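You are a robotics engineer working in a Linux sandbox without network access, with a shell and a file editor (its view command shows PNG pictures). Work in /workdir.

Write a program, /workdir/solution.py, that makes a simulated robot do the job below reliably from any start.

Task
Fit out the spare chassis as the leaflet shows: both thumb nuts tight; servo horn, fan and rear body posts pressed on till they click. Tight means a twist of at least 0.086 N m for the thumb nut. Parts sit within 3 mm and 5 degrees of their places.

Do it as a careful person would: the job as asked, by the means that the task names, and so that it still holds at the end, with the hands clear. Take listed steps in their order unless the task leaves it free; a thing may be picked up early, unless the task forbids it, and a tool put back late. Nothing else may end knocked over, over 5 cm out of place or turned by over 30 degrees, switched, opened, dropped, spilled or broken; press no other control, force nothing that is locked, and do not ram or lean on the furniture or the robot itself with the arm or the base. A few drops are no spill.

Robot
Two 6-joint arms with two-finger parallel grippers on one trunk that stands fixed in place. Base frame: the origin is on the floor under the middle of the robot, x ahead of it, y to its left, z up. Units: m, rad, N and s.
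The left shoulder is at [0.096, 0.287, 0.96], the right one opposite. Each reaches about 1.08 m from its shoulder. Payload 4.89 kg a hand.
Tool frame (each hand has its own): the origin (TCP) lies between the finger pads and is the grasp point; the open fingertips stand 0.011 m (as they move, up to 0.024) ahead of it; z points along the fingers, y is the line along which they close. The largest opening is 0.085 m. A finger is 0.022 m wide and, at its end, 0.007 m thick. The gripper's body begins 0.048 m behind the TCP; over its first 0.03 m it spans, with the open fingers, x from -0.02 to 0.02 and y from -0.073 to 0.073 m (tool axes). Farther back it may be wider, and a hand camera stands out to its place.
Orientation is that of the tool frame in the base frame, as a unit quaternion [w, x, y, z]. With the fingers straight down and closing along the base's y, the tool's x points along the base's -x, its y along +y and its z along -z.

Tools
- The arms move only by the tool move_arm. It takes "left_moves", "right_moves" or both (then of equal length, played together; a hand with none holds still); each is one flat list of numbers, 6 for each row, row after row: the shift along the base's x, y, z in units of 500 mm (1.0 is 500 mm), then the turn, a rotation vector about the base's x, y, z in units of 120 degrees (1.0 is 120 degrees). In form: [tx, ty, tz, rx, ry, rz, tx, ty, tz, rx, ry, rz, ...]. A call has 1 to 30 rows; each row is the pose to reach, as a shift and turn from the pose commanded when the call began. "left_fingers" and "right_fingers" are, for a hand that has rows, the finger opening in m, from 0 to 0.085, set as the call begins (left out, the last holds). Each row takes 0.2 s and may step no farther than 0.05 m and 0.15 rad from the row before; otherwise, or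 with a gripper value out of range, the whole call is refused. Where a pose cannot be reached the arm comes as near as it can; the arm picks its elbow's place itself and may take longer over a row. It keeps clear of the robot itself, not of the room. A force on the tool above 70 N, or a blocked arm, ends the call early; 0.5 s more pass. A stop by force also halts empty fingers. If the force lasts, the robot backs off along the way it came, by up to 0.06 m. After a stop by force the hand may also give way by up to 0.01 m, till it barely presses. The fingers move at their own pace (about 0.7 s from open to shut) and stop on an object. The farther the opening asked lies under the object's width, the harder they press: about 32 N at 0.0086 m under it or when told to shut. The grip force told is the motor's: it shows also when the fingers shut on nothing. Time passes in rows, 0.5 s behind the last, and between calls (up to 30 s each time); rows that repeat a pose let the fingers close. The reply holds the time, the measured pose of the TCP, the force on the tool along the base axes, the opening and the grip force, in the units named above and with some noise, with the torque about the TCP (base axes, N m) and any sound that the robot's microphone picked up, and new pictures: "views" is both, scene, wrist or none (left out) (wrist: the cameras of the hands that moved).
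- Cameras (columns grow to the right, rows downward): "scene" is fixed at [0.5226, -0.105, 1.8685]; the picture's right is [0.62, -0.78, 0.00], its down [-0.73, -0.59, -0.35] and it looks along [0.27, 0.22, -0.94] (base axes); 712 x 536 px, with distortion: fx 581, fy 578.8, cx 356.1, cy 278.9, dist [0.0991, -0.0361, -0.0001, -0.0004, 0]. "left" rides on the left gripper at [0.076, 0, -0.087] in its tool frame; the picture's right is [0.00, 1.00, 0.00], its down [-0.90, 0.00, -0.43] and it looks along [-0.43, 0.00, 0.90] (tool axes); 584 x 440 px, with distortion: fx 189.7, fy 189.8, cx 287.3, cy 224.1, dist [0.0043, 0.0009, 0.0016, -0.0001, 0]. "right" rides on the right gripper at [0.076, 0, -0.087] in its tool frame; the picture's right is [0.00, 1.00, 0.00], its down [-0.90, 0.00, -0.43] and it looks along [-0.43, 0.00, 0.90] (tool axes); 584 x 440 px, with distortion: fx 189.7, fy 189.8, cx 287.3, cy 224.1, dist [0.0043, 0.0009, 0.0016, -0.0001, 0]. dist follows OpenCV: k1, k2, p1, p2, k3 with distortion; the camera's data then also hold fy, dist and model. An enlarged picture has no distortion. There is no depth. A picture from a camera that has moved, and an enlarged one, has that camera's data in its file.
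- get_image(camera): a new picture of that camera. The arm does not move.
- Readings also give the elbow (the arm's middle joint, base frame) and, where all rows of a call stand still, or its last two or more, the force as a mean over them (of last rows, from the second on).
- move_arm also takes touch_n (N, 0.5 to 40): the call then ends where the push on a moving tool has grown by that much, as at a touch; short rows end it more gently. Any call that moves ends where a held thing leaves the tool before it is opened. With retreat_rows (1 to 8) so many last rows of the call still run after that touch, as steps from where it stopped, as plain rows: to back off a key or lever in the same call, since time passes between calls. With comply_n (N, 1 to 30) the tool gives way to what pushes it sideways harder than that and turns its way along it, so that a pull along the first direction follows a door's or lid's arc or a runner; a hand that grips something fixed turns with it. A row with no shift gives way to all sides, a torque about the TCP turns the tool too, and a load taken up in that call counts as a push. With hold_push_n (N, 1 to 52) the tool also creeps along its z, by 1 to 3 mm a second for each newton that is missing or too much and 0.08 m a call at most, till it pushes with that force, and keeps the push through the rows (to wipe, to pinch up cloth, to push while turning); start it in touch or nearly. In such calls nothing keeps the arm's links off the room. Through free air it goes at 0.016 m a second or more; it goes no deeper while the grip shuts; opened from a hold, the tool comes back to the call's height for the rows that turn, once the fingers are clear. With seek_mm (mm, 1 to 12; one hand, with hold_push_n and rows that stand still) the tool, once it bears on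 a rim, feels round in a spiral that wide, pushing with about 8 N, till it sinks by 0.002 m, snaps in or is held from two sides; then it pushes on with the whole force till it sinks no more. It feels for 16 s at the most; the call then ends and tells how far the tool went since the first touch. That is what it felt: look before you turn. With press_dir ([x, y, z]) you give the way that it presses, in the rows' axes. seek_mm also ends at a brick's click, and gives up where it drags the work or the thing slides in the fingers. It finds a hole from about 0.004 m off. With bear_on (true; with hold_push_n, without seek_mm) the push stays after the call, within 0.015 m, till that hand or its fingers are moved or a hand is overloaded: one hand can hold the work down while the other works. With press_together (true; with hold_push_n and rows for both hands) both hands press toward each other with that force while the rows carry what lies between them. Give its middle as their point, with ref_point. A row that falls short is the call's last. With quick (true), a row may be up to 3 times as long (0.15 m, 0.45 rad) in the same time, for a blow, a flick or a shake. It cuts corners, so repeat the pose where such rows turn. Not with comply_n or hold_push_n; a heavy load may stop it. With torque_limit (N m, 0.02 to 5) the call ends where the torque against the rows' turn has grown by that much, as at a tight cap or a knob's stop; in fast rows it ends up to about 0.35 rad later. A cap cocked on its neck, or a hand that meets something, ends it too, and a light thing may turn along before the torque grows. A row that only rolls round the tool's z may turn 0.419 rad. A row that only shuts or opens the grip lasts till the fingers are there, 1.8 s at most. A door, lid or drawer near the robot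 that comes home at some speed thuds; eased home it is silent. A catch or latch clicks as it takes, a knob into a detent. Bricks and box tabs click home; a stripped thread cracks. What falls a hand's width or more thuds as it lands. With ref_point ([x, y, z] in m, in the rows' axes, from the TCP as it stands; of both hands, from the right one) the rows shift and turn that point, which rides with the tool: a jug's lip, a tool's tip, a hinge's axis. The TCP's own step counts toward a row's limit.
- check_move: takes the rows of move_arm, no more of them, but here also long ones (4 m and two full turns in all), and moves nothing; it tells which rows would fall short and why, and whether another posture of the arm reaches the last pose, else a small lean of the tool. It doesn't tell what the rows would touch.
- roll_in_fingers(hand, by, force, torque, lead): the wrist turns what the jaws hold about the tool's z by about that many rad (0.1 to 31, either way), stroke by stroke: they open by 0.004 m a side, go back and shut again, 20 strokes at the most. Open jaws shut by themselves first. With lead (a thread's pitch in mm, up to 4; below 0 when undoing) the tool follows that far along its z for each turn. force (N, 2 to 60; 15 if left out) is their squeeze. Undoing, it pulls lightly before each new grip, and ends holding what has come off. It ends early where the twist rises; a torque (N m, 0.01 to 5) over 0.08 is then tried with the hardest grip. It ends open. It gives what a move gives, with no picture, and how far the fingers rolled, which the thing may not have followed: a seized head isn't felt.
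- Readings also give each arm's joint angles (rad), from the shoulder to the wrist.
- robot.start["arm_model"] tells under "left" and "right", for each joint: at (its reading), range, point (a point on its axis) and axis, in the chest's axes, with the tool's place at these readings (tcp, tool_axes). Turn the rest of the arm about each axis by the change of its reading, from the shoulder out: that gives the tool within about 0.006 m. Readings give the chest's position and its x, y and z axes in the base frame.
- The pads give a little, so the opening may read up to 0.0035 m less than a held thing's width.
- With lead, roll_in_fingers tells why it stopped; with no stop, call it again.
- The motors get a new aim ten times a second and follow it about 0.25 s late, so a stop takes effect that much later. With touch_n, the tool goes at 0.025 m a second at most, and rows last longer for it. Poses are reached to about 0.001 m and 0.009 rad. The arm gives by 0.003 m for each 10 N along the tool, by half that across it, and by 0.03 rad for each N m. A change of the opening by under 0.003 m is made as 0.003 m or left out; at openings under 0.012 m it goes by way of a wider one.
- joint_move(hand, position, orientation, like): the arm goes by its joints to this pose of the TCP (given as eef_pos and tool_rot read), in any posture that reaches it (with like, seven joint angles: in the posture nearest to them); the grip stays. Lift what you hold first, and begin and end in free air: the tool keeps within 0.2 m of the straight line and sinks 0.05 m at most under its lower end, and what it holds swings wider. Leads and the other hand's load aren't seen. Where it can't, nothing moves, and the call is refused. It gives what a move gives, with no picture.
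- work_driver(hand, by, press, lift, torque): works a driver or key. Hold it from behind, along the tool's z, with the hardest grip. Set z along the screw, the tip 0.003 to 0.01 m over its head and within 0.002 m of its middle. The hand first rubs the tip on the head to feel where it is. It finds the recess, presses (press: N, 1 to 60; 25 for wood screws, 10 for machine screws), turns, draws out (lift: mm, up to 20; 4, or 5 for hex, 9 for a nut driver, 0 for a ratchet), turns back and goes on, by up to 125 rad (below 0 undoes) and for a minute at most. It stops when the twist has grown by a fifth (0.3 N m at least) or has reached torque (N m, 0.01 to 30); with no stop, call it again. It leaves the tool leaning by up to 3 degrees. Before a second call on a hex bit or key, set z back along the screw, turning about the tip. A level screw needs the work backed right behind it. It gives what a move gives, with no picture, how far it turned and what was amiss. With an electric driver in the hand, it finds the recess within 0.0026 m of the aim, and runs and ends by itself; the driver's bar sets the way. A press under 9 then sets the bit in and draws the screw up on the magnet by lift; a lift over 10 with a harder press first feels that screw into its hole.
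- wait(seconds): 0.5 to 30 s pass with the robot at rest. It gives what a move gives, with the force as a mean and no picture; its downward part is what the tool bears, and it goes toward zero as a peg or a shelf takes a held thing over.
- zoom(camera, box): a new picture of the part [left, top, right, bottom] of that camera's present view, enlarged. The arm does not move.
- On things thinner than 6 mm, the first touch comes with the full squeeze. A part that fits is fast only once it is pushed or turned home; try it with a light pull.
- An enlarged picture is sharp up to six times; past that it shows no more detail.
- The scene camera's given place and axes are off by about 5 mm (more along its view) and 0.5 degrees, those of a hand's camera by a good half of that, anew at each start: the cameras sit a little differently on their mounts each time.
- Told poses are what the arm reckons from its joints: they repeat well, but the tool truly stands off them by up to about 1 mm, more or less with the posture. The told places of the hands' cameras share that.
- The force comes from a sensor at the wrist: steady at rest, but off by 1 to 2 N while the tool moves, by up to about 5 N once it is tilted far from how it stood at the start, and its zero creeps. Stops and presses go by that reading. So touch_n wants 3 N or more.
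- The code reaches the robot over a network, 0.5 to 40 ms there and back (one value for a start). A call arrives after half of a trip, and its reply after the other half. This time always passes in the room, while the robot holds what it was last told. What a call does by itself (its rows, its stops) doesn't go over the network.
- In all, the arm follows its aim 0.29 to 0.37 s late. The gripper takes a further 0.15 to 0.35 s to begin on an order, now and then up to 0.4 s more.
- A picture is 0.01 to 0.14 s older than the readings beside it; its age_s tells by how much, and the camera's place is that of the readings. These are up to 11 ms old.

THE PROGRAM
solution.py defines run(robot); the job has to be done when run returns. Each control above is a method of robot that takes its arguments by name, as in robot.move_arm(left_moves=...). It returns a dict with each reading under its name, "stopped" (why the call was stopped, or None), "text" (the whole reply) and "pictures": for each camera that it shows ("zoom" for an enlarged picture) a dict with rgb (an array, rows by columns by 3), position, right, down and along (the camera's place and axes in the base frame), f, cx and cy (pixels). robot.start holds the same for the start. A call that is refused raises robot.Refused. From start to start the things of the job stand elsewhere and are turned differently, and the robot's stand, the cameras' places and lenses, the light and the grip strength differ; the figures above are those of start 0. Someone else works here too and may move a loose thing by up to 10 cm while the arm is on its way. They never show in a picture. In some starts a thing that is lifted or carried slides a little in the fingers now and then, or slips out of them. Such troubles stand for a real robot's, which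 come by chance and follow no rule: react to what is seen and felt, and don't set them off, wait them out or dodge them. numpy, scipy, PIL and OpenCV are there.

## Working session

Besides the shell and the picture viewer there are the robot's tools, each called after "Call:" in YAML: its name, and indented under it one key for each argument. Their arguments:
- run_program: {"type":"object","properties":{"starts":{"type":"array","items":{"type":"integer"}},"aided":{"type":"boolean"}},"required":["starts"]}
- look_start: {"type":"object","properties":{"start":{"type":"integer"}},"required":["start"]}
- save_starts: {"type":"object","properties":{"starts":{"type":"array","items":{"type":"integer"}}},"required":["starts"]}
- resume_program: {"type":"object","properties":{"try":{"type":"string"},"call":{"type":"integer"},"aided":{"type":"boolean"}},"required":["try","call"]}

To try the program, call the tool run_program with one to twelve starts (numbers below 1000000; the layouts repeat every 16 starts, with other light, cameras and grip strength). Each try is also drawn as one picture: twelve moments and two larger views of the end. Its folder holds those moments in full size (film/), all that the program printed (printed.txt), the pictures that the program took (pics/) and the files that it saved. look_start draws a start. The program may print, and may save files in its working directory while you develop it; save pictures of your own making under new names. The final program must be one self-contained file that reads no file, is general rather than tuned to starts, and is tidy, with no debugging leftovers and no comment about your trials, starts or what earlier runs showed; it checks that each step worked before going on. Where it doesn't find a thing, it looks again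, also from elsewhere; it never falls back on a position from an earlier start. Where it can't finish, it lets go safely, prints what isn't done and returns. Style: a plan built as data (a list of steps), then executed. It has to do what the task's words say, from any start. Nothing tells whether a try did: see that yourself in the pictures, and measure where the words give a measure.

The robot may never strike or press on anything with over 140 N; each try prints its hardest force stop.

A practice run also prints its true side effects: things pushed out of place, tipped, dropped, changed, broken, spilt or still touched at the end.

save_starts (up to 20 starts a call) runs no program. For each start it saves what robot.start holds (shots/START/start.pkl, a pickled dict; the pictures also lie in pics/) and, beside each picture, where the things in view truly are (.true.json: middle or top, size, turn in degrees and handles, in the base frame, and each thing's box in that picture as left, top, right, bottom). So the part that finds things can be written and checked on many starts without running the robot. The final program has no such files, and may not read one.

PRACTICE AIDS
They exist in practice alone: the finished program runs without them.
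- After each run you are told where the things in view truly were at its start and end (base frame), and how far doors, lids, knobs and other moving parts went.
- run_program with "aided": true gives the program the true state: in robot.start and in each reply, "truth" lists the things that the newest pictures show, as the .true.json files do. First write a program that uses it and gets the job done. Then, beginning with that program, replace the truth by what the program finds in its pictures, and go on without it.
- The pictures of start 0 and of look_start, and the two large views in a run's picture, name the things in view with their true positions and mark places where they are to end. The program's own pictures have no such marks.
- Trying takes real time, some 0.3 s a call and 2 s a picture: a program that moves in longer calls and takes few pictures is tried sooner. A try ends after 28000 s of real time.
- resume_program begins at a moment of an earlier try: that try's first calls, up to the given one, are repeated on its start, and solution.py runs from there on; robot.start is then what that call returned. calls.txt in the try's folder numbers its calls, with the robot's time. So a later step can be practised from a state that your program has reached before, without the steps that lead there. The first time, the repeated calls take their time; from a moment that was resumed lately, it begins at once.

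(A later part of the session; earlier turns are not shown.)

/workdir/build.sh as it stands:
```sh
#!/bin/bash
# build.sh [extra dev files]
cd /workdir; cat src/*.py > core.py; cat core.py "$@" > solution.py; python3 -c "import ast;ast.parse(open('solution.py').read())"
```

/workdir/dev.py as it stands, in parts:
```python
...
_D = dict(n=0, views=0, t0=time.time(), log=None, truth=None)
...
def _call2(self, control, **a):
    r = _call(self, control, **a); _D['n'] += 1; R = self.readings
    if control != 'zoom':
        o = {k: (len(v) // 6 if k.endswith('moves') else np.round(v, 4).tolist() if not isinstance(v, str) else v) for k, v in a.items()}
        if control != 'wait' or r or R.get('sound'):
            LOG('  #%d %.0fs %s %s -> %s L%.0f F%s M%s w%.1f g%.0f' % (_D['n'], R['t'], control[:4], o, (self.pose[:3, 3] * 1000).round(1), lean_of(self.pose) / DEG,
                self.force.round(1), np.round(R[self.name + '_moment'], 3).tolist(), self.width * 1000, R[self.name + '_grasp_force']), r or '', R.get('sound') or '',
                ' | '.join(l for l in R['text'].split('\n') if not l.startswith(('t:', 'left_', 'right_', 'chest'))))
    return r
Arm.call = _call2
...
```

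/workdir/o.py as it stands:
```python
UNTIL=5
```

```bash
cd /workdir && cut -c1-330 runs/012_start0/log.txt | sed -n '1,150p'
```

```text
> survey 
> overview 
  #1 2s move {'right_moves': 8, 'right_fingers': 0.085} -> [ 816.2 -220.2 1073.5] L0 F[0.3 0.2 0.1] M[-0.01, 0.06, -0.02] w85.2 g0   right joints allow a turn about the tool's z of: [2.967, -3.142]
> calibrate  right
  #2 4s move {'right_moves': 4, 'right_fingers': 0.06} -> [ 816.1 -220.3 1073.3] L0 F[ 0.3  0.3 -0.6] M[-0.04, 0.05, 0.0] w60.4 g0   right joints allow a turn about the tool's z of: [2.967, -3.142]
  view 0 zoom 3.2
  #5 7s move {'right_moves': 4, 'right_fingers': 0.025} -> [ 816.  -220.6 1073.1] L0 F[ 0.4  0.5 -0.5] M[-0.06, 0.06, 0.0] w25.2 g0   right joints allow a turn about the tool's z of: [2.967, -3.142]
  view 1 zoom 4.7
= mount_error  -> [ 3.6 -0.5 -1.8] T0.5 y0.0 0.999 
  #8 11s move {'right_moves': 4, 'right_fingers': 0.085} -> [ 816.  -220.5 1073.1] L0 F[ 0.4  0.3 -0.6] M[-0.04, 0.06, 0.0] w84.8 g0   right joints allow a turn about the tool's z of: [2.967, -3.142]
  view 2 zoom 1.6
> park  right
  #11 15s move {'right_moves': 10} -> [ 550.3 -500.3 1099.8] L0 F[ 0.6  0.1 -0.6] M[0.0, 0.08, -0.02] w84.8 g0   right joints allow a turn about the tool's z of: [3.491, -2.618]
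  #12 18s move {'left_moves': 9, 'left_fingers': 0.085} -> [ 815.3  149.1 1073. ] L0 F[ 0.5  0.5 -0.1] M[-0.07, 0.04, 0.0] w85.2 g0   left joints allow a turn about the tool's z of: [3.142, -2.793]
> calibrate  left
  #13 19s move {'left_moves': 4, 'left_fingers': 0.06} -> [ 815.2  150.1 1072.7] L0 F[0.1 0.4 0. ] M[-0.06, 0.0, -0.02] w60.4 g0   left joints allow a turn about the tool's z of: [3.142, -2.793]
  view 3 zoom 3.2
  #16 23s move {'left_moves': 4, 'left_fingers': 0.025} -> [ 815.3  150.4 1073. ] L0 F[0.1 0.3 0. ] M[-0.04, 0.0, -0.01] w25.2 g0   left joints allow a turn about the tool's z of: [3.142, -2.793]
  view 4 zoom 4.7
= mount_error  -> [1.4 1.7 2.6] T0.6 y0.1 0.974 
  #19 26s move {'left_moves': 4, 'left_fingers': 0.085} -> [ 815.3  150.4 1073. ] L0 F[0.2 0.3 0. ] M[-0.03, 0.0, -0.01] w85.2 g0   left joints allow a turn about the tool's z of: [3.142, -2.793]
  view 5 zoom 1.6
  #22 30s move {'left_moves': 10, 'left_fingers': 0.085} -> [ 816.2  519.7 1072.9] L0 F[-0.2  0.3  0.2] M[-0.03, -0.06, -0.02] w85.2 g0   left joints allow a turn about the tool's z of: [2.618, -3.316]
  view 6 zoom 1.6
= overview  ->  [2s]
= search chassis   False -> 0.803 [716.2 189.3 739. ] T0.0 y-75.9 [2s]
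= search wide stand   False -> 0.512 [822.  -50.7 740. ] T0.0 y0.8 [3s]
= search narrow stand   False -> 0.782 [800.4 459.3 740. ] T0.0 y0.0 [4s]
= search foam bumper   False -> 0.756 [1032.3  529.   740. ] T0.0 y-135.6 [11s]
= search battery pack   False -> 0.567 [ 904.4 -255.2  740. ] T0.0 y90.0 
= search battery pack   False -> 0.514 [ 835.2 -182.5  740. ] T0.0 y88.0 
= search battery strap   False -> 0.333 [771.  -34.5 755. ] T0.0 y-1.9 [4s]
= search bumper plate   False -> 0.553 [711.1 554.3 740. ] T0.0 y82.1 
= search steering servo   False -> 0.626 [819.  561.8 740. ] T0.0 y-140.0 [3s]
= search speed control   False -> 0.659 [983.5 417.3 740. ] T0.0 y0.0 
= search receiver   False -> 0.859 [899.4 198.5 740. ] T0.0 y75.0 
= search fan   False -> 0.323 [ 897.  -138.3  740. ] T0.0 y63.1 
= search servo horn   False -> 0.581 [754.  459.9 755. ] T0.0 y-85.6 
= search body post   False -> 0.581 [885.1 -71.5 757. ] T0.0 y-26.1 
= search body post   False -> 0.524 [1017.4   43.4  757. ] T0.0 y7.8 
= search thumb nut   False -> 0.269 [798.9 -70.7 755. ] T0.0 y-20.8 
= search thumb nut   False -> 0.103 [754.4 -70.2 755. ] T0.0 y-13.9 
STATE 0 call 24
> fit  steering servo
> find  steering servo
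> inspect  steering servo
  #25 63s move {'left_moves': 6, 'left_fingers': 0.085} -> [852.9 528.5 861.3] L0 F[0.2 0.1 0.6] M[-0.02, 0.01, 0.0] w85.2 g0   left joints allow a turn about the tool's z of: [2.793, -3.142]
  view 7 zoom 4.2
  #28 67s move {'left_moves': 3, 'left_fingers': 0.085} -> [795.5 596.3 860.8] L0 F[-0.2  0.1  0.2] M[-0.01, -0.06, -0.03] w85.2 g0   left joints allow a turn about the tool's z of: [2.793, -3.142]
  view 8 zoom 5.1
= locate steering servo  [819.  561.8 740. ] T0.0 y-140.0  0.012 -> 0.967 [819.6 562.6 740.1] T0.0 y-141.8 [2s]
= inspect  steering servo -> True [3s]
= route   steering servo steering servo -> left c0.3 lean 0/0 w20/32/28 True [3s]
> pick  steering servo left c0.3 lean 0/0 w20/32/28
  #31 76s move {'left_moves': 5, 'left_fingers': 0.032} -> [820. 562. 832.] L0 F[0.  0.4 0.1] M[-0.03, -0.01, 0.0] w32.0 g0   left joints allow a turn about the tool's z of: [3.316, -2.618]
  view 9 zoom 5.2
  fit pick steering servo share 0.89 d[-0.16  0.39 -0.01] r[-0.13  0.11 -0.01] -> [819.4 563.  740. ] T0.2 y-141.8
  #34 78s move {'left_moves': 1} -> [820.  563.  811.6] L0 F[0.  0.1 0.4] M[0.0, -0.04, 0.0] w32.0 g0   left joints allow a turn about the tool's z of: [3.316, -2.618]
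  #35 79s move {'left_moves': 1} -> [819.9 562.9 811.8] L0 F[0.  0.  0.5] M[0.0, -0.04, -0.02] w32.0 g0   left joints allow a turn about the tool's z of: [3.316, -2.618]
  #36 80s move {'left_moves': 1} -> [819.2 563.8 811.9] L0 F[-0.1  0.1  0.3] M[-0.02, -0.03, -0.02] w32.0 g0   left joints allow a turn about the tool's z of: [3.316, -2.618]
  #37 82s move {'left_moves': 8, 'touch_n': 4} -> [818.8 563.1 781.6] L0 F[0.1 0.4 0.5] M[-0.04, -0.02, 0.01] w32.0 g0   left joints allow a turn about the tool's z of: [3.316, -2.618]
  #38 84s move {'left_moves': 4, 'left_fingers': 0.011} -> [818.8 563.1 781.6] L0 F[0.1 0.3 0.5] M[-0.05, -0.04, 0.02] w20.0 g25   left joints allow a turn about the tool's z of: [3.316, -2.618]
  #39 86s move {'left_moves': 4} -> [819.1 563.3 797.1] L0 F[-0.1  0.  -0.4] M[0.0, -0.05, 0.0] w20.0 g25   left joints allow a turn about the tool's z of: [3.316, -2.618]
> line_up  steering servo left c0.3 lean 0/0 w20/32/28 steering servo
  #40 90s move {'left_moves': 15} -> [743.7 263.2 818.4] L0 F[ 0.   0.  -0.5] M[-0.01, -0.01, -0.02] w20.0 g25   left joints allow a turn about the tool's z of: [4.887, -1.222]
  view 10 zoom 2.7
  fit fit_held steering servo share 0.67 d[ 0.39 -0.07  0.55] r[-0.1   2.13  0.39] -> [743.8 263.8 776.4] T2.2 y-76.5
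  fit fit_chassis chassis share 0.70 d[-0.67  0.98 -0.08] r[ 0.21 -0.13 -0.14] -> [715.5 190.3 738.9] T0.2 y-76.0
  #43 92s move {'left_moves': 1} -> [743.4 263.  805.5] L2 F[ 0.2  0.1 -0.6] M[-0.01, 0.02, -0.01] w20.0 g25   left joints allow a turn about the tool's z of: [4.887, -1.047]
  view 11 zoom 2.7
  fit fit_held steering servo share 0.73 d[ 0.11 -0.09  0.27] r[0.13 0.47 0.17] -> [743.2 265.2 763.3] T0.8 y-76.1
  fit fit_chassis chassis share 0.73 d[-0.22  0.04  0.1 ] r[-0.02  0.04 -0.02] -> [715.3 190.3 739. ] T0.2 y-76.0
  #46 94s move {'left_moves': 1} -> [743.4 263.2 805.5] L3 F[-0.2  0.4 -0.3] M[-0.04, -0.05, -0.01] w20.0 g25   left joints allow a turn about the tool's z of: [4.887, -1.047]
= line_up  steering servo left c0.3 lean 0/0 w20/32/28 steering servo -> [0. 0. 0.] T0.0 y-0.0 
> rest  left steering servo steering servo
  #47 96s move {'left_moves': 8, 'touch_n': 4.0} -> [743.2 263.6 785.3] L3 F[-0.1  0.1  0.9] M[0.01, -0.04, -0.01] w20.0 g25 stopped in row 8 (left hand): the force on the tool changed by as much as was asked; the commanded pose now lies on the row's line, as far along as the tool got  left joints allow a turn about the tool's z
> let_go  left steering servo 0.028
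  #48 98s move {'left_moves': 4, 'left_fingers': 0.028} -> [743.2 263.6 785.3] L3 F[0.  0.2 0.7] M[-0.03, -0.02, -0.01] w28.0 g0   left joints allow a turn about the tool's z of: [4.887, -1.047]
  #49 99s move {'left_moves': 3} -> [743.2 263.5 815.5] L3 F[ 0.1  0.3 -0.2] M[-0.04, 0.0, -0.01] w28.0 g0   left joints allow a turn about the tool's z of: [4.887, -1.047]
STATE 1 call 49
> fit  servo horn
> find  servo horn
> inspect  servo horn
  #50 100s move {'left_moves': 1} -> [743.3 263.4 824.9] L3 F[-0.2  0.4  0. ] M[-0.06, -0.02, -0.02] w28.0 g0   left joints allow a turn about the tool's z of: [4.887, -1.047]
  #51 106s move {'left_moves': 18, 'left_fingers': 0.085} -> [753.6 413.7 863. ] L0 F[ 0.1 -0.1  0.1] M[0.04, -0.01, -0.01] w85.2 g0   left joints allow a turn about the tool's z of: [2.793, -3.142]
  view 12 zoom 6.0
  #54 108s move {'left_moves': 4, 'left_fingers': 0.085} -> [747.  504.1 862.8] L0 F[0. 0. 0.] M[0.0, -0.01, -0.01] w85.2 g0   left joints allow a turn about the tool's z of: [2.793, -3.316]
  view 13 zoom 6.0
= locate servo horn  [754.  459.9 755. ] T0.0 y-85.6  0.012 -> 0.981 [754.  459.8 756.3] T0.0 y-89.6 
= inspect  servo horn -> True 
= route   servo horn servo horn -> left c1.1 lean 0/1 w15/27/23 True [2s]
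> pick  servo horn left c1.1 lean 0/1 w15/27/23
  #57 114s move {'left_moves': 3, 'left_fingers': 0.027} -> [753.8 459.1 831.7] L0 F[0.4 0.3 0.6] M[-0.03, 0.03, -0.01] w26.8 g0   left joints allow a turn about the tool's z of: [2.793, -3.316]
  view 14 zoom 5.9
  fit pick servo horn share 0.91 d[-0.24  0.05 -0.  ] r[ 0.01 -0.01 -0.38] -> [753.8 459.9 756.3] T0.0 y-90.0
  #60 116s move {'left_moves': 1} -> [753.7 459.  812. ] L0 F[0.1 0.1 0.6] M[0.0, -0.01, -0.02] w26.8 g0   left joints allow a turn about the tool's z of: [2.793, -3.316]
  #61 117s move {'left_moves': 1} -> [754.3 459.9 812. ] L0 F[0.1 0.3 0.3] M[-0.02, -0.02, -0.01] w26.8 g0   left joints allow a turn about the tool's z of: [2.793, -3.316]
  #62 118s move {'left_moves': 1} -> [753.7 460.5 812. ] L0 F[0.  0.4 0. ] M[-0.05, -0.04, -0.02] w26.8 g0   left joints allow a turn about the tool's z of: [2.793, -3.316]
  #63 120s move {'left_moves': 8, 'touch_n': 4} -> [753.6 460.1 782.2] L0 F[0.  0.4 0.4] M[-0.05, 0.0, -0.01] w26.8 g0   left joints allow a turn about the tool's z of: [2.793, -3.316]
  #64 122s move {'left_moves': 4, 'left_fingers': 0.006} -> [753.6 460.1 782.2] L0 F[-0.1  0.4  0.6] M[-0.05, -0.01, 0.0] w14.8 g26   left joints allow a turn about the tool's z of: [2.793, -3.316]
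  #65 123s move {'left_moves': 4} -> [753.6 460.1 797.4] L0 F[-0.1 -0.2 -0.4] M[0.04, -0.01, -0.01] w14.8 g26   left joints allow a turn about the tool's z of: [2.793, -3.316]
> line_up  servo horn left c1.1 lean 0/1 w15/27/23 servo horn
  #66 126s move {'left_moves': 9} -> [740.1 274.5 831.9] L1 F[-0.1  0.4  0.1] M[-0.04, -0.03, 0.01] w14.8 g26   left joints allow a turn about the tool's z of: [3.316, -2.793]
  view 15 zoom 2.7
  fit fit_held servo horn share 0.93 d[ 0.1  -0.08  0.31] r[-0.1   0.56  0.18] -> [740.6 275.  805.8] T1.6 y-76.1
  fit fit_chassis chassis share 0.77 d[ 0.7  -0.6   0.43] r[-0.29  0.19  0.26] -> [716.  189.7 739.5] T0.2 y-75.8
  fit line_up steering servo share 0.76 d[ 0.04 -0.88  0.03] r[ 0.02 -0.02  0.  ] -> [743.3 264.5 743. ] T0.8 y-75.8
  #69 128s move {'left_moves': 1} -> [740.9 273.5 818. ] L1 F[-0.1  0.3  0.1] M[-0.03, -0.04, 0.01] w14.8 g26   left joints allow a turn about the tool's z of: [3.316, -2.793]
  #70 129s move {'left_moves': 1} -> [741.1 273.8 818. ] L2 F[0.2 0.3 0.3] M[-0.04, 0.02, 0.01] w14.8 g26   left joints allow a turn about the tool's z of: [3.316, -2.793]
  #71 130s move {'left_moves': 1} -> [740.2 274.8 818.1] L2 F[-0.4  0.3  0.3] M[-0.03, -0.08, -0.01] w14.8 g26   left joints allow a turn about the tool's z of: [3.316, -2.793]
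  view 16 zoom 2.5
  fit fit_held servo horn share 0.88 d[-0.08  0.01  0.13] r[-0.04 -0.04  0.2 ] -> [740.5 275.3 791.6] T1.5 y-75.9
  fit fit_chassis chassis share 0.74 d[-0.4   0.17  0.01] r[-0.01 -0.01  0.01] -> [715.6 189.9 739.5] T0.2 y-75.8
  fit line_up steering servo share 0.76 d[ 0.08 -0.    0.06] r[-0.   -0.01 -0.09] -> [743.  264.7 743. ] T0.8 y-75.8
  #74 132s move {'left_moves': 1} -> [740.4 274.1 817.8] L2 F[-0.1  0.1  0.4] M[0.0, -0.04, 0.0] w14.8 g26   left joints allow a turn about the tool's z of: [3.316, -2.793]
  #75 133s move {'left_moves': 1} -> [740.4 274.2 817.8] L2 F[-0.3  0.3  0.3] M[-0.03, -0.07, 0.0] w14.8 g26   left joints allow a turn about the tool's z of: [3.316, -2.793]
= line_up  servo horn left c1.1 lean 0/1 w15/27/23 servo horn -> [0. 0. 0.] T1.1 y-0.0 
> click  left servo horn servo horn
  #76 134s move {'left_moves': 5, 'touch_n': 4.0} -> [740.8 274.1 807.9] L2 F[0.1 0.3 0.4] M[-0.02, -0.01, 0.0] w14.8 g26 stopped in row 5 (left hand): the force on the tool changed by as much as was asked; the commanded pose now lies on the row's line, as far along as the tool got  left joints allow a turn about the tool's z of
  #77 136s move {'left_moves': 5, 'hold_push_n': 10, 'press_dir': [0, 0, -1]} -> [740.8 273.8 806.1] L2 F[-0.6  1.3  8.6] M[0.02, -0.01, 0.01] w14.8 g27   left joints allow a turn about the tool's z of: [3.316, -2.793]
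  #78 138s move {'left_moves': 5, 'hold_push_n': 20, 'press_dir': [0, 0, -1]} -> [740.8 274.3 803.6] L2 F[-2.5  2.  17.9] M[0.01, 0.08, 0.0] w14.8 g26   left joints allow a turn about the tool's z of: [3.316, -2.793] | heard: snap
  #79 139s move {'left_moves': 5, 'hold_push_n': 30, 'press_dir': [0, 0, -1]} -> [741.  274.1 801.6] L1 F[-5.9  2.5 29.2] M[-0.06, 0.19, 0.02] w14.8 g27   left joints allow a turn about the tool's z of: [3.316, -2.793]
> let_go  left servo horn 0.023
  #80 142s move {'left_moves': 4, 'left_fingers': 0.023} -> [741.1 274.3 801.7] L1 F[ 0.  -0.3  0.4] M[0.05, -0.02, -0.01] w23.2 g0   left joints allow a turn about the tool's z of: [3.316, -2.793]
  #81 143s move {'left_moves': 3} -> [740.2 273.9 816.6] L1 F[ 0.1  0.1 -0.1] M[-0.01, 0.0, 0.0] w23.2 g0   left joints allow a turn about the tool's z of: [3.316, -2.793]
  #82 144s move {'left_moves': 1} -> [741.1 274.6 831.9] L2 F[-0.3  0.5 -0.4] M[-0.08, -0.05, -0.03] w23.2 g0   left joints allow a turn about the tool's z of: [3.316, -2.793]
STATE 2 call 82
> fit  speed control
> find  speed control
> inspect  speed control
  #83 147s move {'left_moves': 7, 'left_fingers': 0.085} -> [967.7 372.7 849.8] L12 F[0.6 0.3 0.9] M[-0.09, 0.08, -0.02] w85.2 g0   left joints allow a turn about the tool's z of: [2.967, -3.142]
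  view 17 zoom 5.9
  #86 150s move {'left_moves': 4, 'left_fingers': 0.085} -> [967.6 462.4 850.3] L12 F[ 0.2 -0.1  0.1] M[0.01, 0.0, -0.04] w85.2 g0   left joints allow a turn about the tool's z of: [2.793, -3.142]
  view 18 zoom 6.0
= locate speed control  [983.5 417.3 740. ] T0.0 y0.0  0.012 -> 0.769 [984.1 418.6 740.5] T1.9 y82.3 [7s]
= inspect  speed control -> True [8s]
= route   speed control speed control -> left c1.6 lean 13/15 w38/50/46 False [7s]
> pick  speed control left c1.6 lean 13/15 w38/50/46
  #89 167s move {'left_moves': 3, 'left_fingers': 0.05} -> [980.1 419.  817.7] L13 F[0.  0.4 0.3] M[-0.07, -0.01, -0.02] w50.0 g0   left joints allow a turn about the tool's z of: [2.618, -3.316]
  view 19 zoom 6.0
  fit pick speed control share 0.63 d[ 0.19  0.27 -0.  ] r[-0.02 -0.26  0.3 ] -> [984.3 418.9 740.5] T1.6 y82.6
  #92 169s move {'left_moves': 1} -> [980.5 419.1 798.3] L13 F[0.  0.4 0.2] M[-0.1, -0.02, -0.04] w50.4 g0   left joints allow a turn about the tool's z of: [2.618, -3.316]
  #93 172s move {'left_moves': 8, 'touch_n': 4} -> [980.3 419.5 766.9] L13 F[0.1 0.3 0.5] M[-0.06, -0.01, -0.01] w50.0 g0   left joints allow a turn about the tool's z of: [2.618, -3.316]
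  #94 174s move {'left_moves': 4, 'left_fingers': 0.029} -> [980.3 419.4 767. ] L13 F[0.1 0.1 0.4] M[-0.04, -0.01, -0.01] w38.0 g31   left joints allow a turn about the tool's z of: [2.618, -3.316]
  #95 176s move {'left_moves': 4} -> [980.4 419.4 781.8] L13 F[ 0.1  0.3 -0.2] M[-0.07, -0.01, -0.05] w38.0 g31   left joints allow a turn about the tool's z of: [2.618, -3.316]
> set_down  speed control left c1.6 lean 13/15 w38/50/46
  #96 177s move {'left_moves': 5} -> [875.  289.6 796.6] L15 F[ 0.3  0.8 -0.2] M[-0.13, 0.05, -0.03] w38.0 g31   left joints allow a turn about the tool's z of: [2.967, -2.967]
  view 20 zoom 3.0
  fit fit_held speed control share 0.72 d[ 0.71 -0.03  0.19] r[ 0.09  2.66 -0.05] -> [879.3 290.5 770.2] T2.6 y90.3
  #99 179s move {'left_moves': 1} -> [874.6 290.6 781.6] L17 F[ 0.6  0.4 -0.1] M[-0.11, 0.06, -0.05] w38.0 g32   left joints allow a turn about the tool's z of: [2.967, -2.967]
```

View /workdir/runs/012_start0/film.png

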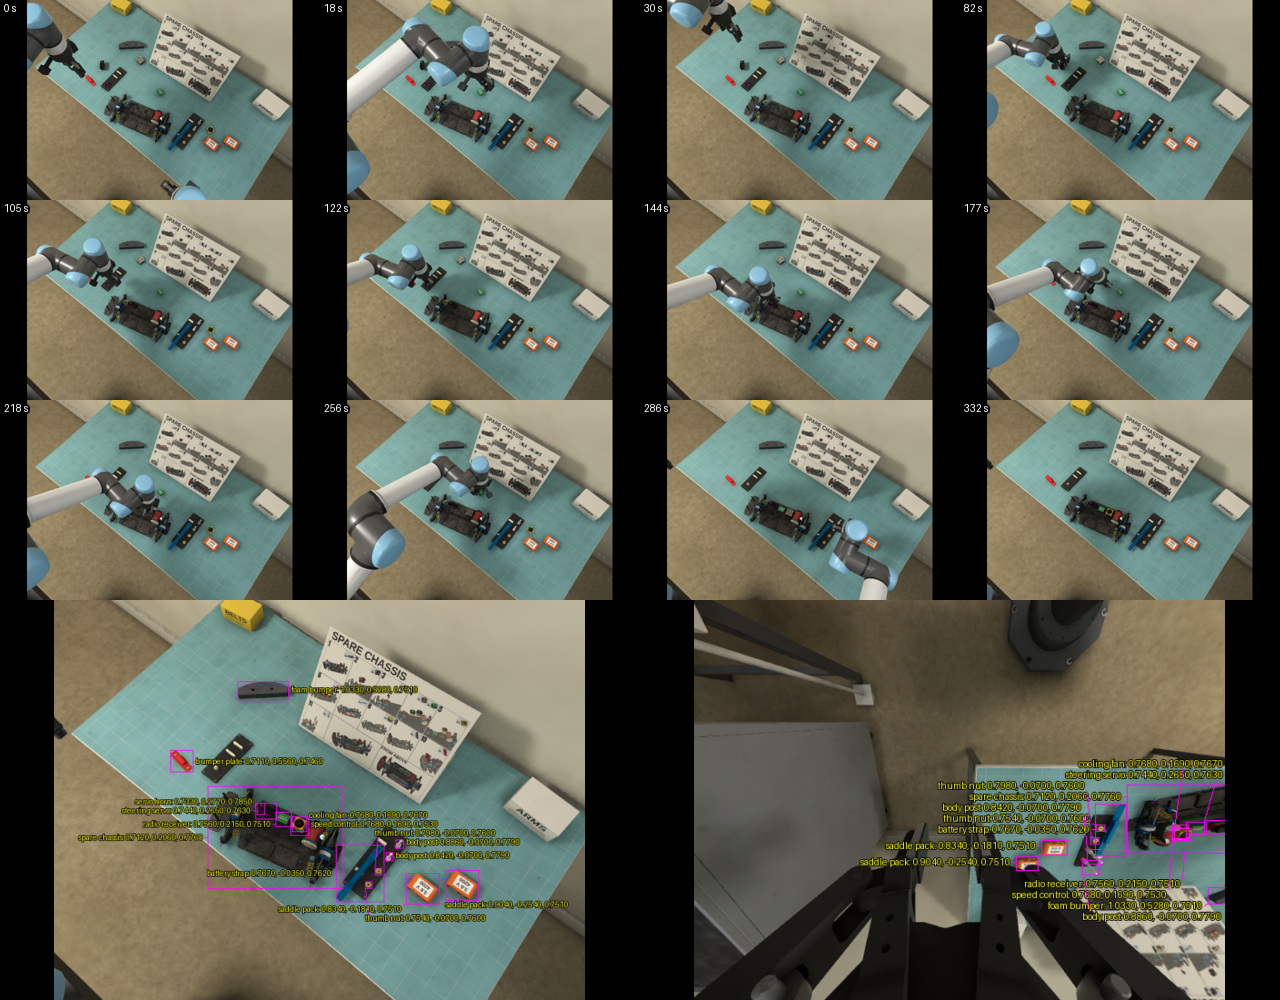

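```bash
cd /workdir && python3 - <<'E'
p='dev.py';s=open(p).read()
s=s.replace("""r or '', R.get('sound') or '',
                ' | '.join(l for l in R['text'].split('\\n') if not l.startswith(('t:', 'left_', 'right_', 'chest'))))""",
"""'TOUCH' if r and 'as much as was asked' in r else r or '',
                ' | '.join(l for l in R['text'].split('\\n') if l and not l.startswith(('t:', 'left_', 'right_', 'chest', 'left joints', 'right joints', 'stopped in row'))), {k: R[k] for k in R if k not in _D.setdefault('keys', set(R)) and R[k] is not None} or '')""")
s=s.replace("""o = {k: (len(v) // 6 if k.endswith('moves') else np.round(v, 4).tolist() if not isinstance(v, str) else v) for k, v in a.items()}""",
"""o = ' '.join(str(len(v) // 6) if k.endswith('moves') else '%s=%s' % (k.replace('left_', '').replace('right_', '')[:5], np.round(v, 4).tolist() if not isinstance(v, (str, bool)) else v) for k, v in a.items() if k not in ('hand', 'press_dir'))""")
s=s.replace("M%s w%.1f g%.0f","Mz%.2f w%.1f g%.0f").replace("np.round(R[self.name + '_moment'], 3).tolist()","R[self.name + '_moment'][2]")
open(p,'w').write(s)
E
sed -e 's/  *\(left\|right\) joints allow[^]]*]*//' -e 's/stopped in row.*tool got/TOUCH/' -e "s/ M\[[^]]*\]//" runs/012_start0/log.txt | sed -n '151,400p' | grep -v "move.*L. F\[.* g[0-9]* *$\|view" | cut -c1-200; echo "RESUME=('012_start0',5);UNTIL=8" > o.py; ./build.sh dev.py o.py
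```

```text
  #100 181s move {'left_moves': 7, 'touch_n': 3} -> [874.4 290.8 768.1] L17 F[0.6 0.1 1.2] w38.0 g31 TOUCH
> let_go  left speed control 0.046
  #101 183s move {'left_moves': 4, 'left_fingers': 0.046} -> [874.4 290.8 768.1] L17 F[0.3 0.3 0.6] w46.0 g0
  #102 184s move {'left_moves': 3} -> [874.3 290.6 798. ] L17 F[ 0.3  0.4 -0.7] w46.0 g0
> find  speed control
> inspect  speed control
= locate speed control  [879.7 291.  741.7] T0.6 y90.3  0.012 -> 0.822 [880.9 290.4 739.7] T2.0 y90.2 [8s]
= inspect  speed control -> True [9s]
= route   speed control speed control -> left c1.8 lean 2/0 w36/48/40 True 
> pick  speed control left c1.8 lean 2/0 w36/48/40
  fit pick speed control share 0.77 d[-1.36  0.53 -0.05] r[ 0.09 -0.05  0.6 ] -> [879.5 290.9 739.7] T2.0 y90.8
> line_up  speed control left c1.8 lean 2/0 w36/48/40 speed control
  fit fit_held speed control share 0.86 d[-0.48 -0.13  0.43] r[ 1.03 -2.24 -0.26] -> [767.6 167.5 769.7] T3.1 y-75.6
  fit fit_chassis chassis share 0.74 d[-0.04 -0.38 -0.06] r[ 0.05  0.04 -0.23] -> [715.5 189.5 739.4] T0.2 y-76.0
  fit fit_held speed control share 0.77 d[-0.58 -0.04  0.05] r[ 0.18 -3.96  0.02] -> [767.6 168.4 755.9] T4.2 y-76.2
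  fit fit_chassis chassis share 0.80 d[ 0.14 -0.01  0.29] r[-0.11  0.16  0.09] -> [715.7 189.5 739.7] T0.3 y-75.9
  fit fit_held speed control share 0.77 d[-0.01 -0.07 -0.05] r[ 0.2   0.04 -0.17] -> [766.8 168.2 756. ] T1.1 y-76.0
  fit fit_chassis chassis share 0.73 d[-0.05 -0.41 -0.15] r[-0.04  0.01  0.1 ] -> [715.6 189.1 739.5] T0.4 y-75.8
= line_up  speed control left c1.8 lean 2/0 w36/48/40 speed control -> [0. 0. 0.] T0.0 y0.0 
> rest  left speed control speed control
  #135 231s move {'left_moves': 5, 'touch_n': 4.0} -> [767.8 166.9 774.7] L5 F[0.2 0.2 1.9] w36.0 g26 TOUCH
> let_go  left speed control 0.04
STATE 3 call 137
> fit  receiver
> find  receiver
> inspect  receiver
  #138 238s move {'left_moves': 10, 'left_fingers': 0.085} -> [840.6 214.  847.1] L12 F[ 0.1  0.2 -0.1] w85.2 g0
  #141 242s move {'left_moves': 3, 'left_fingers': 0.085} -> [927.9 190.8 848.1] L12 F[0.1 0.5 0. ] w85.2 g0
= locate receiver  [899.4 198.5 740. ] T0.0 y75.0  0.012 -> 1.09 [898.5 199.1 740.1] T0.0 y73.1 
= inspect  receiver -> True 
= route   receiver receiver -> left c1.3 lean 0/0 w26/38/34 True 
> pick  receiver left c1.3 lean 0/0 w26/38/34
  fit pick receiver share 1.00 d[-0.18  0.62 -0.03] r[-0.01 -0.01  0.11] -> [898.3 199.8 740. ] T0.0 y73.2
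> line_up  receiver left c1.3 lean 0/0 w26/38/34 receiver
  fit fit_held receiver share 0.98 d[-0.02  0.03 -0.11] r[-0.04 -0.2  -0.  ] -> [755.6 214.8 769.5] T0.5 y-75.7
  fit fit_chassis chassis share 0.91 d[-0.16  1.19  0.09] r[ 0.11 -0.08 -0.04] -> [715.5 190.3 739.6] T0.2 y-75.8
  fit fit_held receiver share 0.98 d[ 0.29 -0.06 -0.56] r[-0.08 -0.38  0.09] -> [755.6 216.5 755.7] T0.7 y-75.8
  fit fit_chassis chassis share 0.96 d[-0.09 -0.07  0.02] r[-0.03  0.22 -0.04] -> [715.4 190.2 739.6] T0.5 y-75.9
= line_up  receiver left c1.3 lean 0/0 w26/38/34 receiver -> [0. 0. 0.] T0.0 y0.0 
> rest  left receiver receiver
  #163 274s move {'left_moves': 5, 'touch_n': 4.0} -> [756.3 214.9 774.1] L1 F[-0.2  0.6  1.2] w26.0 g31 TOUCH
> let_go  left receiver 0.034
STATE 4 call 165
> fit  fan
> find  fan
> inspect  fan
> park  left
  #167 286s move {'right_moves': 14, 'right_fingers': 0.085} -> [ 841.9 -123.6  844.9] L12 F[-1.   0.  -0.4] w84.8 g0
  #170 289s move {'right_moves': 3, 'right_fingers': 0.085} -> [ 922.4 -163.3  846. ] L12 F[-0.2  0.  -0.7] w84.8 g0
= locate fan  [ 897.  -138.3  740. ] T0.0 y63.1  0.012 -> 0.951 [ 896.6 -136.8  740.2] T0.0 y62.3 
= inspect  fan -> True [2s]
= route   fan fan -> right c3.5 lean 8/7 w30/42/34 True 
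> pick  fan right c3.5 lean 8/7 w30/42/34
  fit pick fan share 1.00 d[-0.01 -0.27 -0.01] r[-0.08 -0.13  0.05] -> [ 896.6 -137.1  740.2] T0.2 y-27.7
> line_up  fan right c3.5 lean 8/7 w30/42/34 fan
  fit fit_held fan share 0.92 d[1.22 0.08 1.59] r[0.21 1.24 0.21] -> [766.7 168.8 786.2] T1.7 y13.7
  fit fit_chassis chassis share 0.77 d[ 1.32 -0.66 -0.67] r[ 0.02 -0.19  0.09] -> [716.7 189.5 739. ] T0.3 y-75.8
  fit line_up speed control share 0.65 d[-0.38 -0.66 -0.03] r[ 0.02  0.   -0.17] -> [768.4 168.  744.2] T1.1 y-76.2
  fit fit_held fan share 0.92 d[ 0.1  -0.01  0.03] r[ 0.18 -0.14  0.16] -> [768.8 168.2 773.1] T0.9 y13.5
  fit fit_chassis chassis share 0.78 d[ 0.06  0.12 -1.36] r[-0.   -0.35 -0.03] -> [716.8 189.7 737.6] T0.2 y-75.8
  fit line_up speed control share 0.73 d[0.26 0.43 0.03] r[ 0.    0.02 -0.06] -> [768.7 168.5 743.2] T1.1 y-76.3
= line_up  fan right c3.5 lean 8/7 w30/42/34 fan -> [0. 0. 0.] T1.3 y90.0 
> click  right fan fan
  #193 318s move {'right_moves': 5, 'touch_n': 4.0} -> [765.7 168.1 795.1] L8 F[-0.9 -0.3 -0.3] w29.2 g30 TOUCH
  #195 322s move {'right_moves': 5, 'hold_push_n': 20, 'press_dir': [0, 0, -1]} -> [765.  168.  793.6] L8 F[-8.4 -4.1 19.7] w29.2 g31 | heard: snap
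> let_go  right fan 0.0335
STATE 5 call 199
> park  right
```

Call:
resume_program:
  try: "012_start0"
  call: 199
  aided: true

```text
start 0: the program ran to its end; ended at 435 s after 71 calls; force stops 0; side effects: sc strap is still touched; picture: runs/013_start0/film.png
truly, at the start (base frame, m): spare chassis middle [0.712, 0.206, 0.776], turned -76.0 degrees; saddle pack middle [0.904, -0.254, 0.751], turned 92.0 degrees; saddle pack middle [0.834, -0.181, 0.751], turned 89.0 degrees; battery strap middle [0.767, -0.035, 0.762], turned -1.0 degrees; steering servo middle [0.819, 0.563, 0.76], turned -142.0 degrees; radio receiver middle [0.899, 0.199, 0.748], turned -107.0 degrees; speed control middle [0.984, 0.419, 0.75], turned 82.0 degrees; foam bumper middle [1.033, 0.528, 0.751], turned -138.0 degrees; bumper plate middle [0.711, 0.556, 0.746], turned -98.0 degrees; thumb nut middle [0.754, -0.07, 0.76], turned -90.0 degrees; body post middle [0.842, -0.07, 0.779], turned -90.0 degrees; thumb nut middle [0.798, -0.07, 0.76], turned -90.0 degrees; body post middle [0.886, -0.07, 0.779], turned -90.0 degrees; servo horn middle [0.745, 0.46, 0.761], turned -90.0 degrees; cooling fan middle [0.896, -0.137, 0.746], turned 62.0 degrees
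truly, at the end (base frame, m): spare chassis middle [0.712, 0.206, 0.776], turned -76.0 degrees; saddle pack middle [0.662, 0.214, 0.754], turned -76.0 degrees; saddle pack middle [0.68, 0.143, 0.754], turned 104.0 degrees; battery strap middle [0.767, -0.035, 0.762], turned -1.0 degrees; steering servo middle [0.744, 0.265, 0.763], turned -76.0 degrees; radio receiver middle [0.756, 0.215, 0.751], turned 104.0 degrees; speed control middle [0.768, 0.169, 0.753], turned -76.0 degrees; foam bumper middle [1.033, 0.528, 0.751], turned -138.0 degrees; bumper plate middle [0.711, 0.556, 0.746], turned -98.0 degrees; thumb nut middle [0.754, -0.07, 0.76], turned -90.0 degrees; body post middle [0.842, -0.07, 0.779], turned -90.0 degrees; thumb nut middle [0.798, -0.07, 0.76], turned -90.0 degrees; body post middle [0.886, -0.07, 0.779], turned -90.0 degrees; servo horn middle [0.733, 0.272, 0.785], turned -75.0 degrees; cooling fan middle [0.768, 0.169, 0.767], turned 104.0 degrees; leaflet middle [1.113, 0.166, 0.873], turned -88.0 degrees
Traceback (most recent call last):
  File "solution.py", line 1638, in run
    _save(job, i); job.fit(step)
                   ~~~~~~~^^^^^^
  File "solution.py", line 1596, in g
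    try: r = f(*a, **k)
             ~^^^^^^^^^
  File "solution.py", line 1533, in fit
    self.pick(part, route)
    ~~~~~~~~~^^^^^^^^^^^^^
  File "solution.py", line 1596, in g
    try: r = f(*a, **k)
             ~^^^^^^^^^
  File "solution.py", line 1464, in pick
    raise Trouble(f"the fingers did not close on the {part.kind.name}")
<run_path>.Trouble: the fingers did not close on the battery strap

real 540 cpu 17 robot 435 calls 270
```

```bash
cd /workdir; cut -c1-200 runs/013_start0/log.txt | grep -v "view\|^> \(find\|inspect\)\|^= inspect" | head -110
```

```text
STATE 5 call 199
> fit  front battery pack
  #200 333s move 13 finge=0.085 -> [ 844.1 -258.2  850.9] L12 F[-0.9  0.5 -0.6] Mz-0.01 w85.2 g0   
  #203 336s move 4 finge=0.085 -> [ 933.6 -258.1  851.3] L12 F[-1.1 -0.3 -0.4] Mz0.02 w85.2 g0   {'5.73 times; it has an f, cx and cy of its own': ''}
= locate battery pack  [ 904.4 -255.2  740. ] T0.0 y90.0  0.012 -> 0.887 [ 904.7 -254.2  739.4] T0.0 y92.4 
= route   battery pack front battery pack -> right c2.8 lean 0/0 w44/56/48 True [4s]
> pick  battery pack right c2.8 lean 0/0 w44/56/48
  #206 346s move 15 finge=0.0562 -> [ 905.1 -253.6  828.3] L0 F[ 0.5 -0.4 -0.7] Mz-0.02 w56.0 g0   {'5.73 times; it has an f, cx and cy of its own': '', '3.74 times; it has an f, cx and cy of its own'
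  fit pick battery pack share 0.91 d[-0.6  -0.87 -0.46] r[ 0.19 -0.03  0.03] -> [ 904.1 -255.1  738.9] T0.2 y-87.5
  #209 347s move 1 -> [ 904.2 -255.2  808.1] L0 F[ 0.3 -0.4 -0.3] Mz-0.01 w56.0 g0   {'5.73 times; it has an f, cx and cy of its own': '', '3.74 times; it has an f, cx and cy of its own': '', '4.99 ti
  #210 350s move 8 touch=4 -> [ 904.4 -254.6  776.6] L0 F[ 0.1 -0.3 -0.3] Mz0.00 w56.0 g0   {'5.73 times; it has an f, cx and cy of its own': '', '3.74 times; it has an f, cx and cy of its own': '', '
  #211 351s move 4 finge=0.0352 -> [ 904.2 -254.6  776.4] L0 F[-0.6 -0.2 -0.5] Mz-0.02 w45.2 g30   {'5.73 times; it has an f, cx and cy of its own': '', '3.74 times; it has an f, cx and cy of its own'
  #212 353s move 4 -> [ 904.2 -254.6  791.3] L0 F[ 0.5 -0.1 -2.8] Mz-0.03 w45.2 g32   {'5.73 times; it has an f, cx and cy of its own': '', '3.74 times; it has an f, cx and cy of its own': '', '4.99 t
> line_up  battery pack right c2.8 lean 0/0 w44/56/48 front battery pack
  #213 359s move 25 -> [707.3 126.6 865.6] L1 F[ 0.2 -0.4 -2.3] Mz0.00 w45.2 g32   {'5.73 times; it has an f, cx and cy of its own': '', '3.74 times; it has an f, cx and cy of its own': '', '4.99 time
  #214 361s move 7 -> [662.6 213.2 805.4] L1 F[ 0.  -0.1 -2.6] Mz-0.02 w45.2 g32   {'5.73 times; it has an f, cx and cy of its own': '', '3.74 times; it has an f, cx and cy of its own': '', '4.99 time
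  fit fit_held battery pack share 0.90 d[-0.49 -0.13 -0.1 ] r[ 0.16 -0.77 -0.22] -> [662.7 214.2 767.7] T0.9 y104.5
  fit fit_chassis chassis share 0.79 d[-0.86  1.43  0.95] r[0.   0.2  0.06] -> [715.9 191.1 738.6] T0.2 y-75.8
  #217 363s move 1 -> [662.4 215.  792.7] L0 F[ 0.2 -0.1 -2. ] Mz0.00 w45.2 g32   {'5.73 times; it has an f, cx and cy of its own': '', '3.74 times; it has an f, cx and cy of its own': '', '4.99 times
  #218 364s move 1 -> [662.3 214.4 792.6] L0 F[ 0.1 -0.1 -2.5] Mz0.01 w45.2 g32   {'5.73 times; it has an f, cx and cy of its own': '', '3.74 times; it has an f, cx and cy of its own': '', '4.99 times
  #219 365s move 1 -> [661.6 213.9 793. ] L0 F[ 0.1  0.1 -2.6] Mz0.02 w45.2 g31   {'5.73 times; it has an f, cx and cy of its own': '', '3.74 times; it has an f, cx and cy of its own': '', '4.99 times
  fit fit_held battery pack share 0.93 d[-0.02 -0.08  0.07] r[0.26 0.03 0.02] -> [661.6 214.6 754.7] T0.7 y104.5
  fit fit_chassis chassis share 0.87 d[ 0.21 -0.65  0.15] r[ 0.06 -0.   -0.14] -> [716.1 190.4 738.7] T0.1 y-75.9
  #222 367s move 1 -> [662.6 214.7 792.7] L1 F[ 0.   0.  -2.7] Mz-0.01 w45.2 g32   {'5.73 times; it has an f, cx and cy of its own': '', '3.74 times; it has an f, cx and cy of its own': '', '4.99 time
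  #223 368s move 1 -> [662.4 213.1 793.1] L1 F[-0.3  0.4 -3.4] Mz-0.02 w45.2 g32   {'5.73 times; it has an f, cx and cy of its own': '', '3.74 times; it has an f, cx and cy of its own': '', '4.99 time
  #224 368s move 1 -> [662.4 213.  792.5] L1 F[ 0.   0.4 -3. ] Mz-0.02 w45.2 g31   {'5.73 times; it has an f, cx and cy of its own': '', '3.74 times; it has an f, cx and cy of its own': '', '4.99 time
= line_up  battery pack right c2.8 lean 0/0 w44/56/48 front battery pack -> [0. 0. 0.] T0.0 y-180.0 
> rest  right battery pack front battery pack
  #225 370s move 5 touch=4.0 -> [661.9 213.9 779.9] L1 F[ 0.6 -0.7 -0.7] Mz-0.01 w45.2 g31   {'5.73 times; it has an f, cx and cy of its own': '', '3.74 times; it has an f, cx and cy of its own': '', 
> let_go  right battery pack 0.0482
  #226 372s move 4 finge=0.0482 -> [661.9 213.7 778.7] L1 F[-0.1 -0.1 -1. ] Mz0.00 w48.0 g0   {'5.73 times; it has an f, cx and cy of its own': '', '3.74 times; it has an f, cx and cy of its own': '',
  #227 373s move 3 -> [661.9 213.7 808.9] L1 F[-0.1  0.1 -0.5] Mz-0.02 w48.0 g0   {'5.73 times; it has an f, cx and cy of its own': '', '3.74 times; it has an f, cx and cy of its own': '', '4.99 times
STATE 6 call 227
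> fit  rear battery pack
  #228 378s move 17 finge=0.085 -> [ 795.3 -179.2  852.3] L0 F[-0.4  0.3 -0.2] Mz-0.01 w84.8 g0   {'5.73 times; it has an f, cx and cy of its own': '', '3.74 times; it has an f, cx and cy of its own':
  #231 381s move 4 finge=0.085 -> [ 885.  -182.4  851.7] L0 F[-0.2  0.  -0.2] Mz-0.01 w84.8 g0   {'5.73 times; it has an f, cx and cy of its own': '', '3.74 times; it has an f, cx and cy of its own': 
= locate battery pack  [ 835.2 -182.5  740. ] T0.0 y88.0  0.012 -> 0.895 [ 835.4 -181.3  738.8] T0.0 y89.0 
= route   battery pack rear battery pack -> right c2.8 lean 0/0 w44/56/48 True 
> pick  battery pack right c2.8 lean 0/0 w44/56/48
  #234 388s move 12 finge=0.0562 -> [ 835.2 -180.4  827.5] L0 F[0.4 0.4 0. ] Mz-0.02 w56.0 g0   {'5.73 times; it has an f, cx and cy of its own': '', '3.74 times; it has an f, cx and cy of its own': '
  fit pick battery pack share 0.92 d[-0.61  0.51 -0.28] r[ 0.01 -0.   -0.02] -> [ 834.7 -180.8  738.6] T0.0 y89.0
  #237 390s move 1 -> [ 834.8 -180.1  807.7] L0 F[0. 0. 0.] Mz-0.02 w56.0 g0   {'5.73 times; it has an f, cx and cy of its own': '', '3.74 times; it has an f, cx and cy of its own': '', '4.99 times; i
  #238 390s move 1 -> [ 835.2 -180.9  807. ] L0 F[ 0.2 -0.7 -0.8] Mz-0.02 w56.0 g0   {'5.73 times; it has an f, cx and cy of its own': '', '3.74 times; it has an f, cx and cy of its own': '', '4.99 ti
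  #239 391s move 1 -> [ 835.2 -180.9  807.1] L0 F[ 0.2 -0.4 -0.6] Mz-0.03 w56.0 g0   {'5.73 times; it has an f, cx and cy of its own': '', '3.74 times; it has an f, cx and cy of its own': '', '4.99 ti
  #240 393s move 8 touch=4 -> [ 834.6 -180.9  776.2] L0 F[ 0.2 -0.3 -1.2] Mz-0.03 w56.0 g0   {'5.73 times; it has an f, cx and cy of its own': '', '3.74 times; it has an f, cx and cy of its own': '', 
  #241 395s move 4 finge=0.0352 -> [ 834.7 -180.9  776.2] L0 F[ 0.2 -0.3 -0.7] Mz-0.02 w45.6 g32   {'5.73 times; it has an f, cx and cy of its own': '', '3.74 times; it has an f, cx and cy of its own'
  #242 397s move 4 -> [ 834.8 -181.   791.8] L0 F[ 0.1  0.2 -3.3] Mz-0.01 w45.6 g32   {'5.73 times; it has an f, cx and cy of its own': '', '3.74 times; it has an f, cx and cy of its own': '', '4.99 t
> line_up  battery pack right c2.8 lean 0/0 w44/56/48 rear battery pack
  #243 400s move 13 -> [680.1 145.  806.8] L0 F[ 0.1  0.  -2. ] Mz-0.03 w45.2 g31   {'5.73 times; it has an f, cx and cy of its own': '', '3.74 times; it has an f, cx and cy of its own': '', '4.99 tim
  fit fit_held battery pack share 0.91 d[ 0.25 -0.15  2.54] r[0.02 0.02 0.01] -> [680.  145.  766.5] T0.4 y104.2
  fit fit_chassis chassis share 0.76 d[ 0.24 -0.05  0.13] r[ 0.12 -0.16 -0.05] -> [716.4 190.4 738.9] T0.1 y-76.0
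  #246 402s move 1 -> [679.9 144.9 795.2] L1 F[ 0.2 -0.4 -2.2] Mz0.01 w45.2 g32   {'5.73 times; it has an f, cx and cy of its own': '', '3.74 times; it has an f, cx and cy of its own': '', '4.99 times
  #247 403s move 1 -> [680.  143.6 795. ] L1 F[-0.1 -0.3 -2.4] Mz0.00 w45.2 g32   {'5.73 times; it has an f, cx and cy of its own': '', '3.74 times; it has an f, cx and cy of its own': '', '4.99 times
  #248 404s move 1 -> [679.9 143.6 794.8] L1 F[-0.1 -0.2 -2. ] Mz0.00 w45.2 g32   {'5.73 times; it has an f, cx and cy of its own': '', '3.74 times; it has an f, cx and cy of its own': '', '4.99 times
  fit fit_held battery pack share 0.92 d[-0.16 -0.01  0.12] r[ 0.02 -0.24  0.04] -> [680.3 144.2 754.9] T1.3 y104.2
  fit fit_chassis chassis share 0.74 d[ 0.05 -0.25  0.26] r[ 0.06 -0.1   0.05] -> [716.4 190.1 739.1] T0.2 y-75.9
  #251 406s move 1 -> [680.3 143.5 794.9] L1 F[ 0.5  0.1 -2.5] Mz-0.02 w45.2 g32   {'5.73 times; it has an f, cx and cy of its own': '', '3.74 times; it has an f, cx and cy of its own': '', '4.99 time
  #252 407s move 1 -> [679.6 144.4 795.3] L1 F[ 0.   0.1 -2.4] Mz-0.02 w45.2 g32   {'5.73 times; it has an f, cx and cy of its own': '', '3.74 times; it has an f, cx and cy of its own': '', '4.99 time
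  #253 408s move 1 -> [679.6 144.3 795.3] L1 F[ 0.2  0.2 -2.4] Mz-0.02 w45.2 g32   {'5.73 times; it has an f, cx and cy of its own': '', '3.74 times; it has an f, cx and cy of its own': '', '4.99 time
= line_up  battery pack right c2.8 lean 0/0 w44/56/48 rear battery pack -> [0. 0. 0.] T0.0 y-180.0 
> rest  right battery pack rear battery pack
  #254 410s move 5 touch=4.0 -> [680.  143.3 782.4] L1 F[ 0.1 -0.4 -2.4] Mz0.02 w45.2 g32 TOUCH  {'5.73 times; it has an f, cx and cy of its own': '', '3.74 times; it has an f, cx and cy of its own': 
> let_go  right battery pack 0.0482
  #255 411s move 4 finge=0.0482 -> [680.  143.3 782.6] L1 F[-0.2 -0.2 -0.4] Mz0.01 w48.0 g0   {'5.73 times; it has an f, cx and cy of its own': '', '3.74 times; it has an f, cx and cy of its own': '',
  #256 412s move 3 -> [680.2 143.4 812.3] L1 F[ 0.  -0.2 -1.4] Mz-0.05 w48.0 g0   {'5.73 times; it has an f, cx and cy of its own': '', '3.74 times; it has an f, cx and cy of its own': '', '4.99 times
STATE 7 call 256
> fit  battery strap
  #257 417s move 15 finge=0.085 -> [776.9  13.2 861.4] L0 F[-0.1 -0.6 -0.1] Mz0.00 w84.8 g0   {'5.73 times; it has an f, cx and cy of its own': '', '3.74 times; it has an f, cx and cy of its own': '',
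  #260 420s move 3 finge=0.085 -> [774.2 -77.  861. ] L0 F[ 0.2 -0.2 -0.5] Mz-0.01 w84.8 g0   {'5.73 times; it has an f, cx and cy of its own': '', '3.74 times; it has an f, cx and cy of its own': '',
= locate battery strap  [771.  -34.5 755. ] T0.0 y-1.9  0.012 -> 0.96 [767.7 -35.1 757.4] T3.1 y-1.2 
= route   battery strap battery strap -> right c0.8 lean 3/0 w70/82/78 True [3s]
> pick  battery strap right c0.8 lean 3/0 w70/82/78
  #263 427s move 10 finge=0.082 -> [766.8 -33.7 826.3] L3 F[ 0.1 -0.7 -0.5] Mz-0.02 w84.8 g0   {'5.73 times; it has an f, cx and cy of its own': '', '3.74 times; it has an f, cx and cy of its own': ''
  fit pick battery strap share 0.85 d[-0.74  0.54 -0.19] r[-0.03  0.19 -0.07] -> [767.  -34.6 757.2] T3.1 y178.8
  #266 429s move 1 -> [766.5 -32.6 806.5] L3 F[ 0.2 -0.6 -0.7] Mz0.00 w82.0 g0   {'5.73 times; it has an f, cx and cy of its own': '', '3.74 times; it has an f, cx and cy of its own': '', '4.99 times;
  #267 430s move 1 -> [767.  -33.6 806.4] L3 F[ 0.4 -0.5 -0.4] Mz0.00 w82.0 g0   {'5.73 times; it has an f, cx and cy of its own': '', '3.74 times; it has an f, cx and cy of its own': '', '4.99 times;
  #268 431s move 1 -> [766.9 -33.5 806.4] L3 F[ 0.1 -0.8 -0.7] Mz0.00 w82.0 g0   {'5.73 times; it has an f, cx and cy of its own': '', '3.74 times; it has an f, cx and cy of its own': '', '4.99 times;
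  #269 433s move 8 touch=4 -> [767.  -33.4 776.8] L3 F[ 0.2 -0.5 -0.7] Mz0.00 w82.0 g0   {'5.73 times; it has an f, cx and cy of its own': '', '3.74 times; it has an f, cx and cy of its own': '', '4.9
  #270 435s move 4 finge=0.061 -> [767.  -33.4 777.2] L3 F[ 0.4 -0.6  0.1] Mz-0.02 w80.0 g32   {'5.73 times; it has an f, cx and cy of its own': '', '3.74 times; it has an f, cx and cy of its own': ''
! pick the fingers did not close on the battery strap
! fit the fingers did not close on the battery strap
Traceback (most recent call last):
  File "solution.py", line 1638, in run
    _save(job, i); job.fit(step)
                   ~~~~~~~^^^^^^
  File "solution.py", line 1596, in g
    try: r = f(*a, **k)
             ~^^^^^^^^^
  File "solution.py", line 1533, in fit
    self.pick(part, route)
    ~~~~~~~~~^^^^^^^^^^^^^
  File "solution.py", line 1596, in g
    try: r = f(*a, **k)
             ~^^^^^^^^^
  File "solution.py", line 1464, in pick
    raise Trouble(f"the fingers did not close on the {part.kind.name}")
<run_path>.Trouble: the fingers did not close on the battery strap
```

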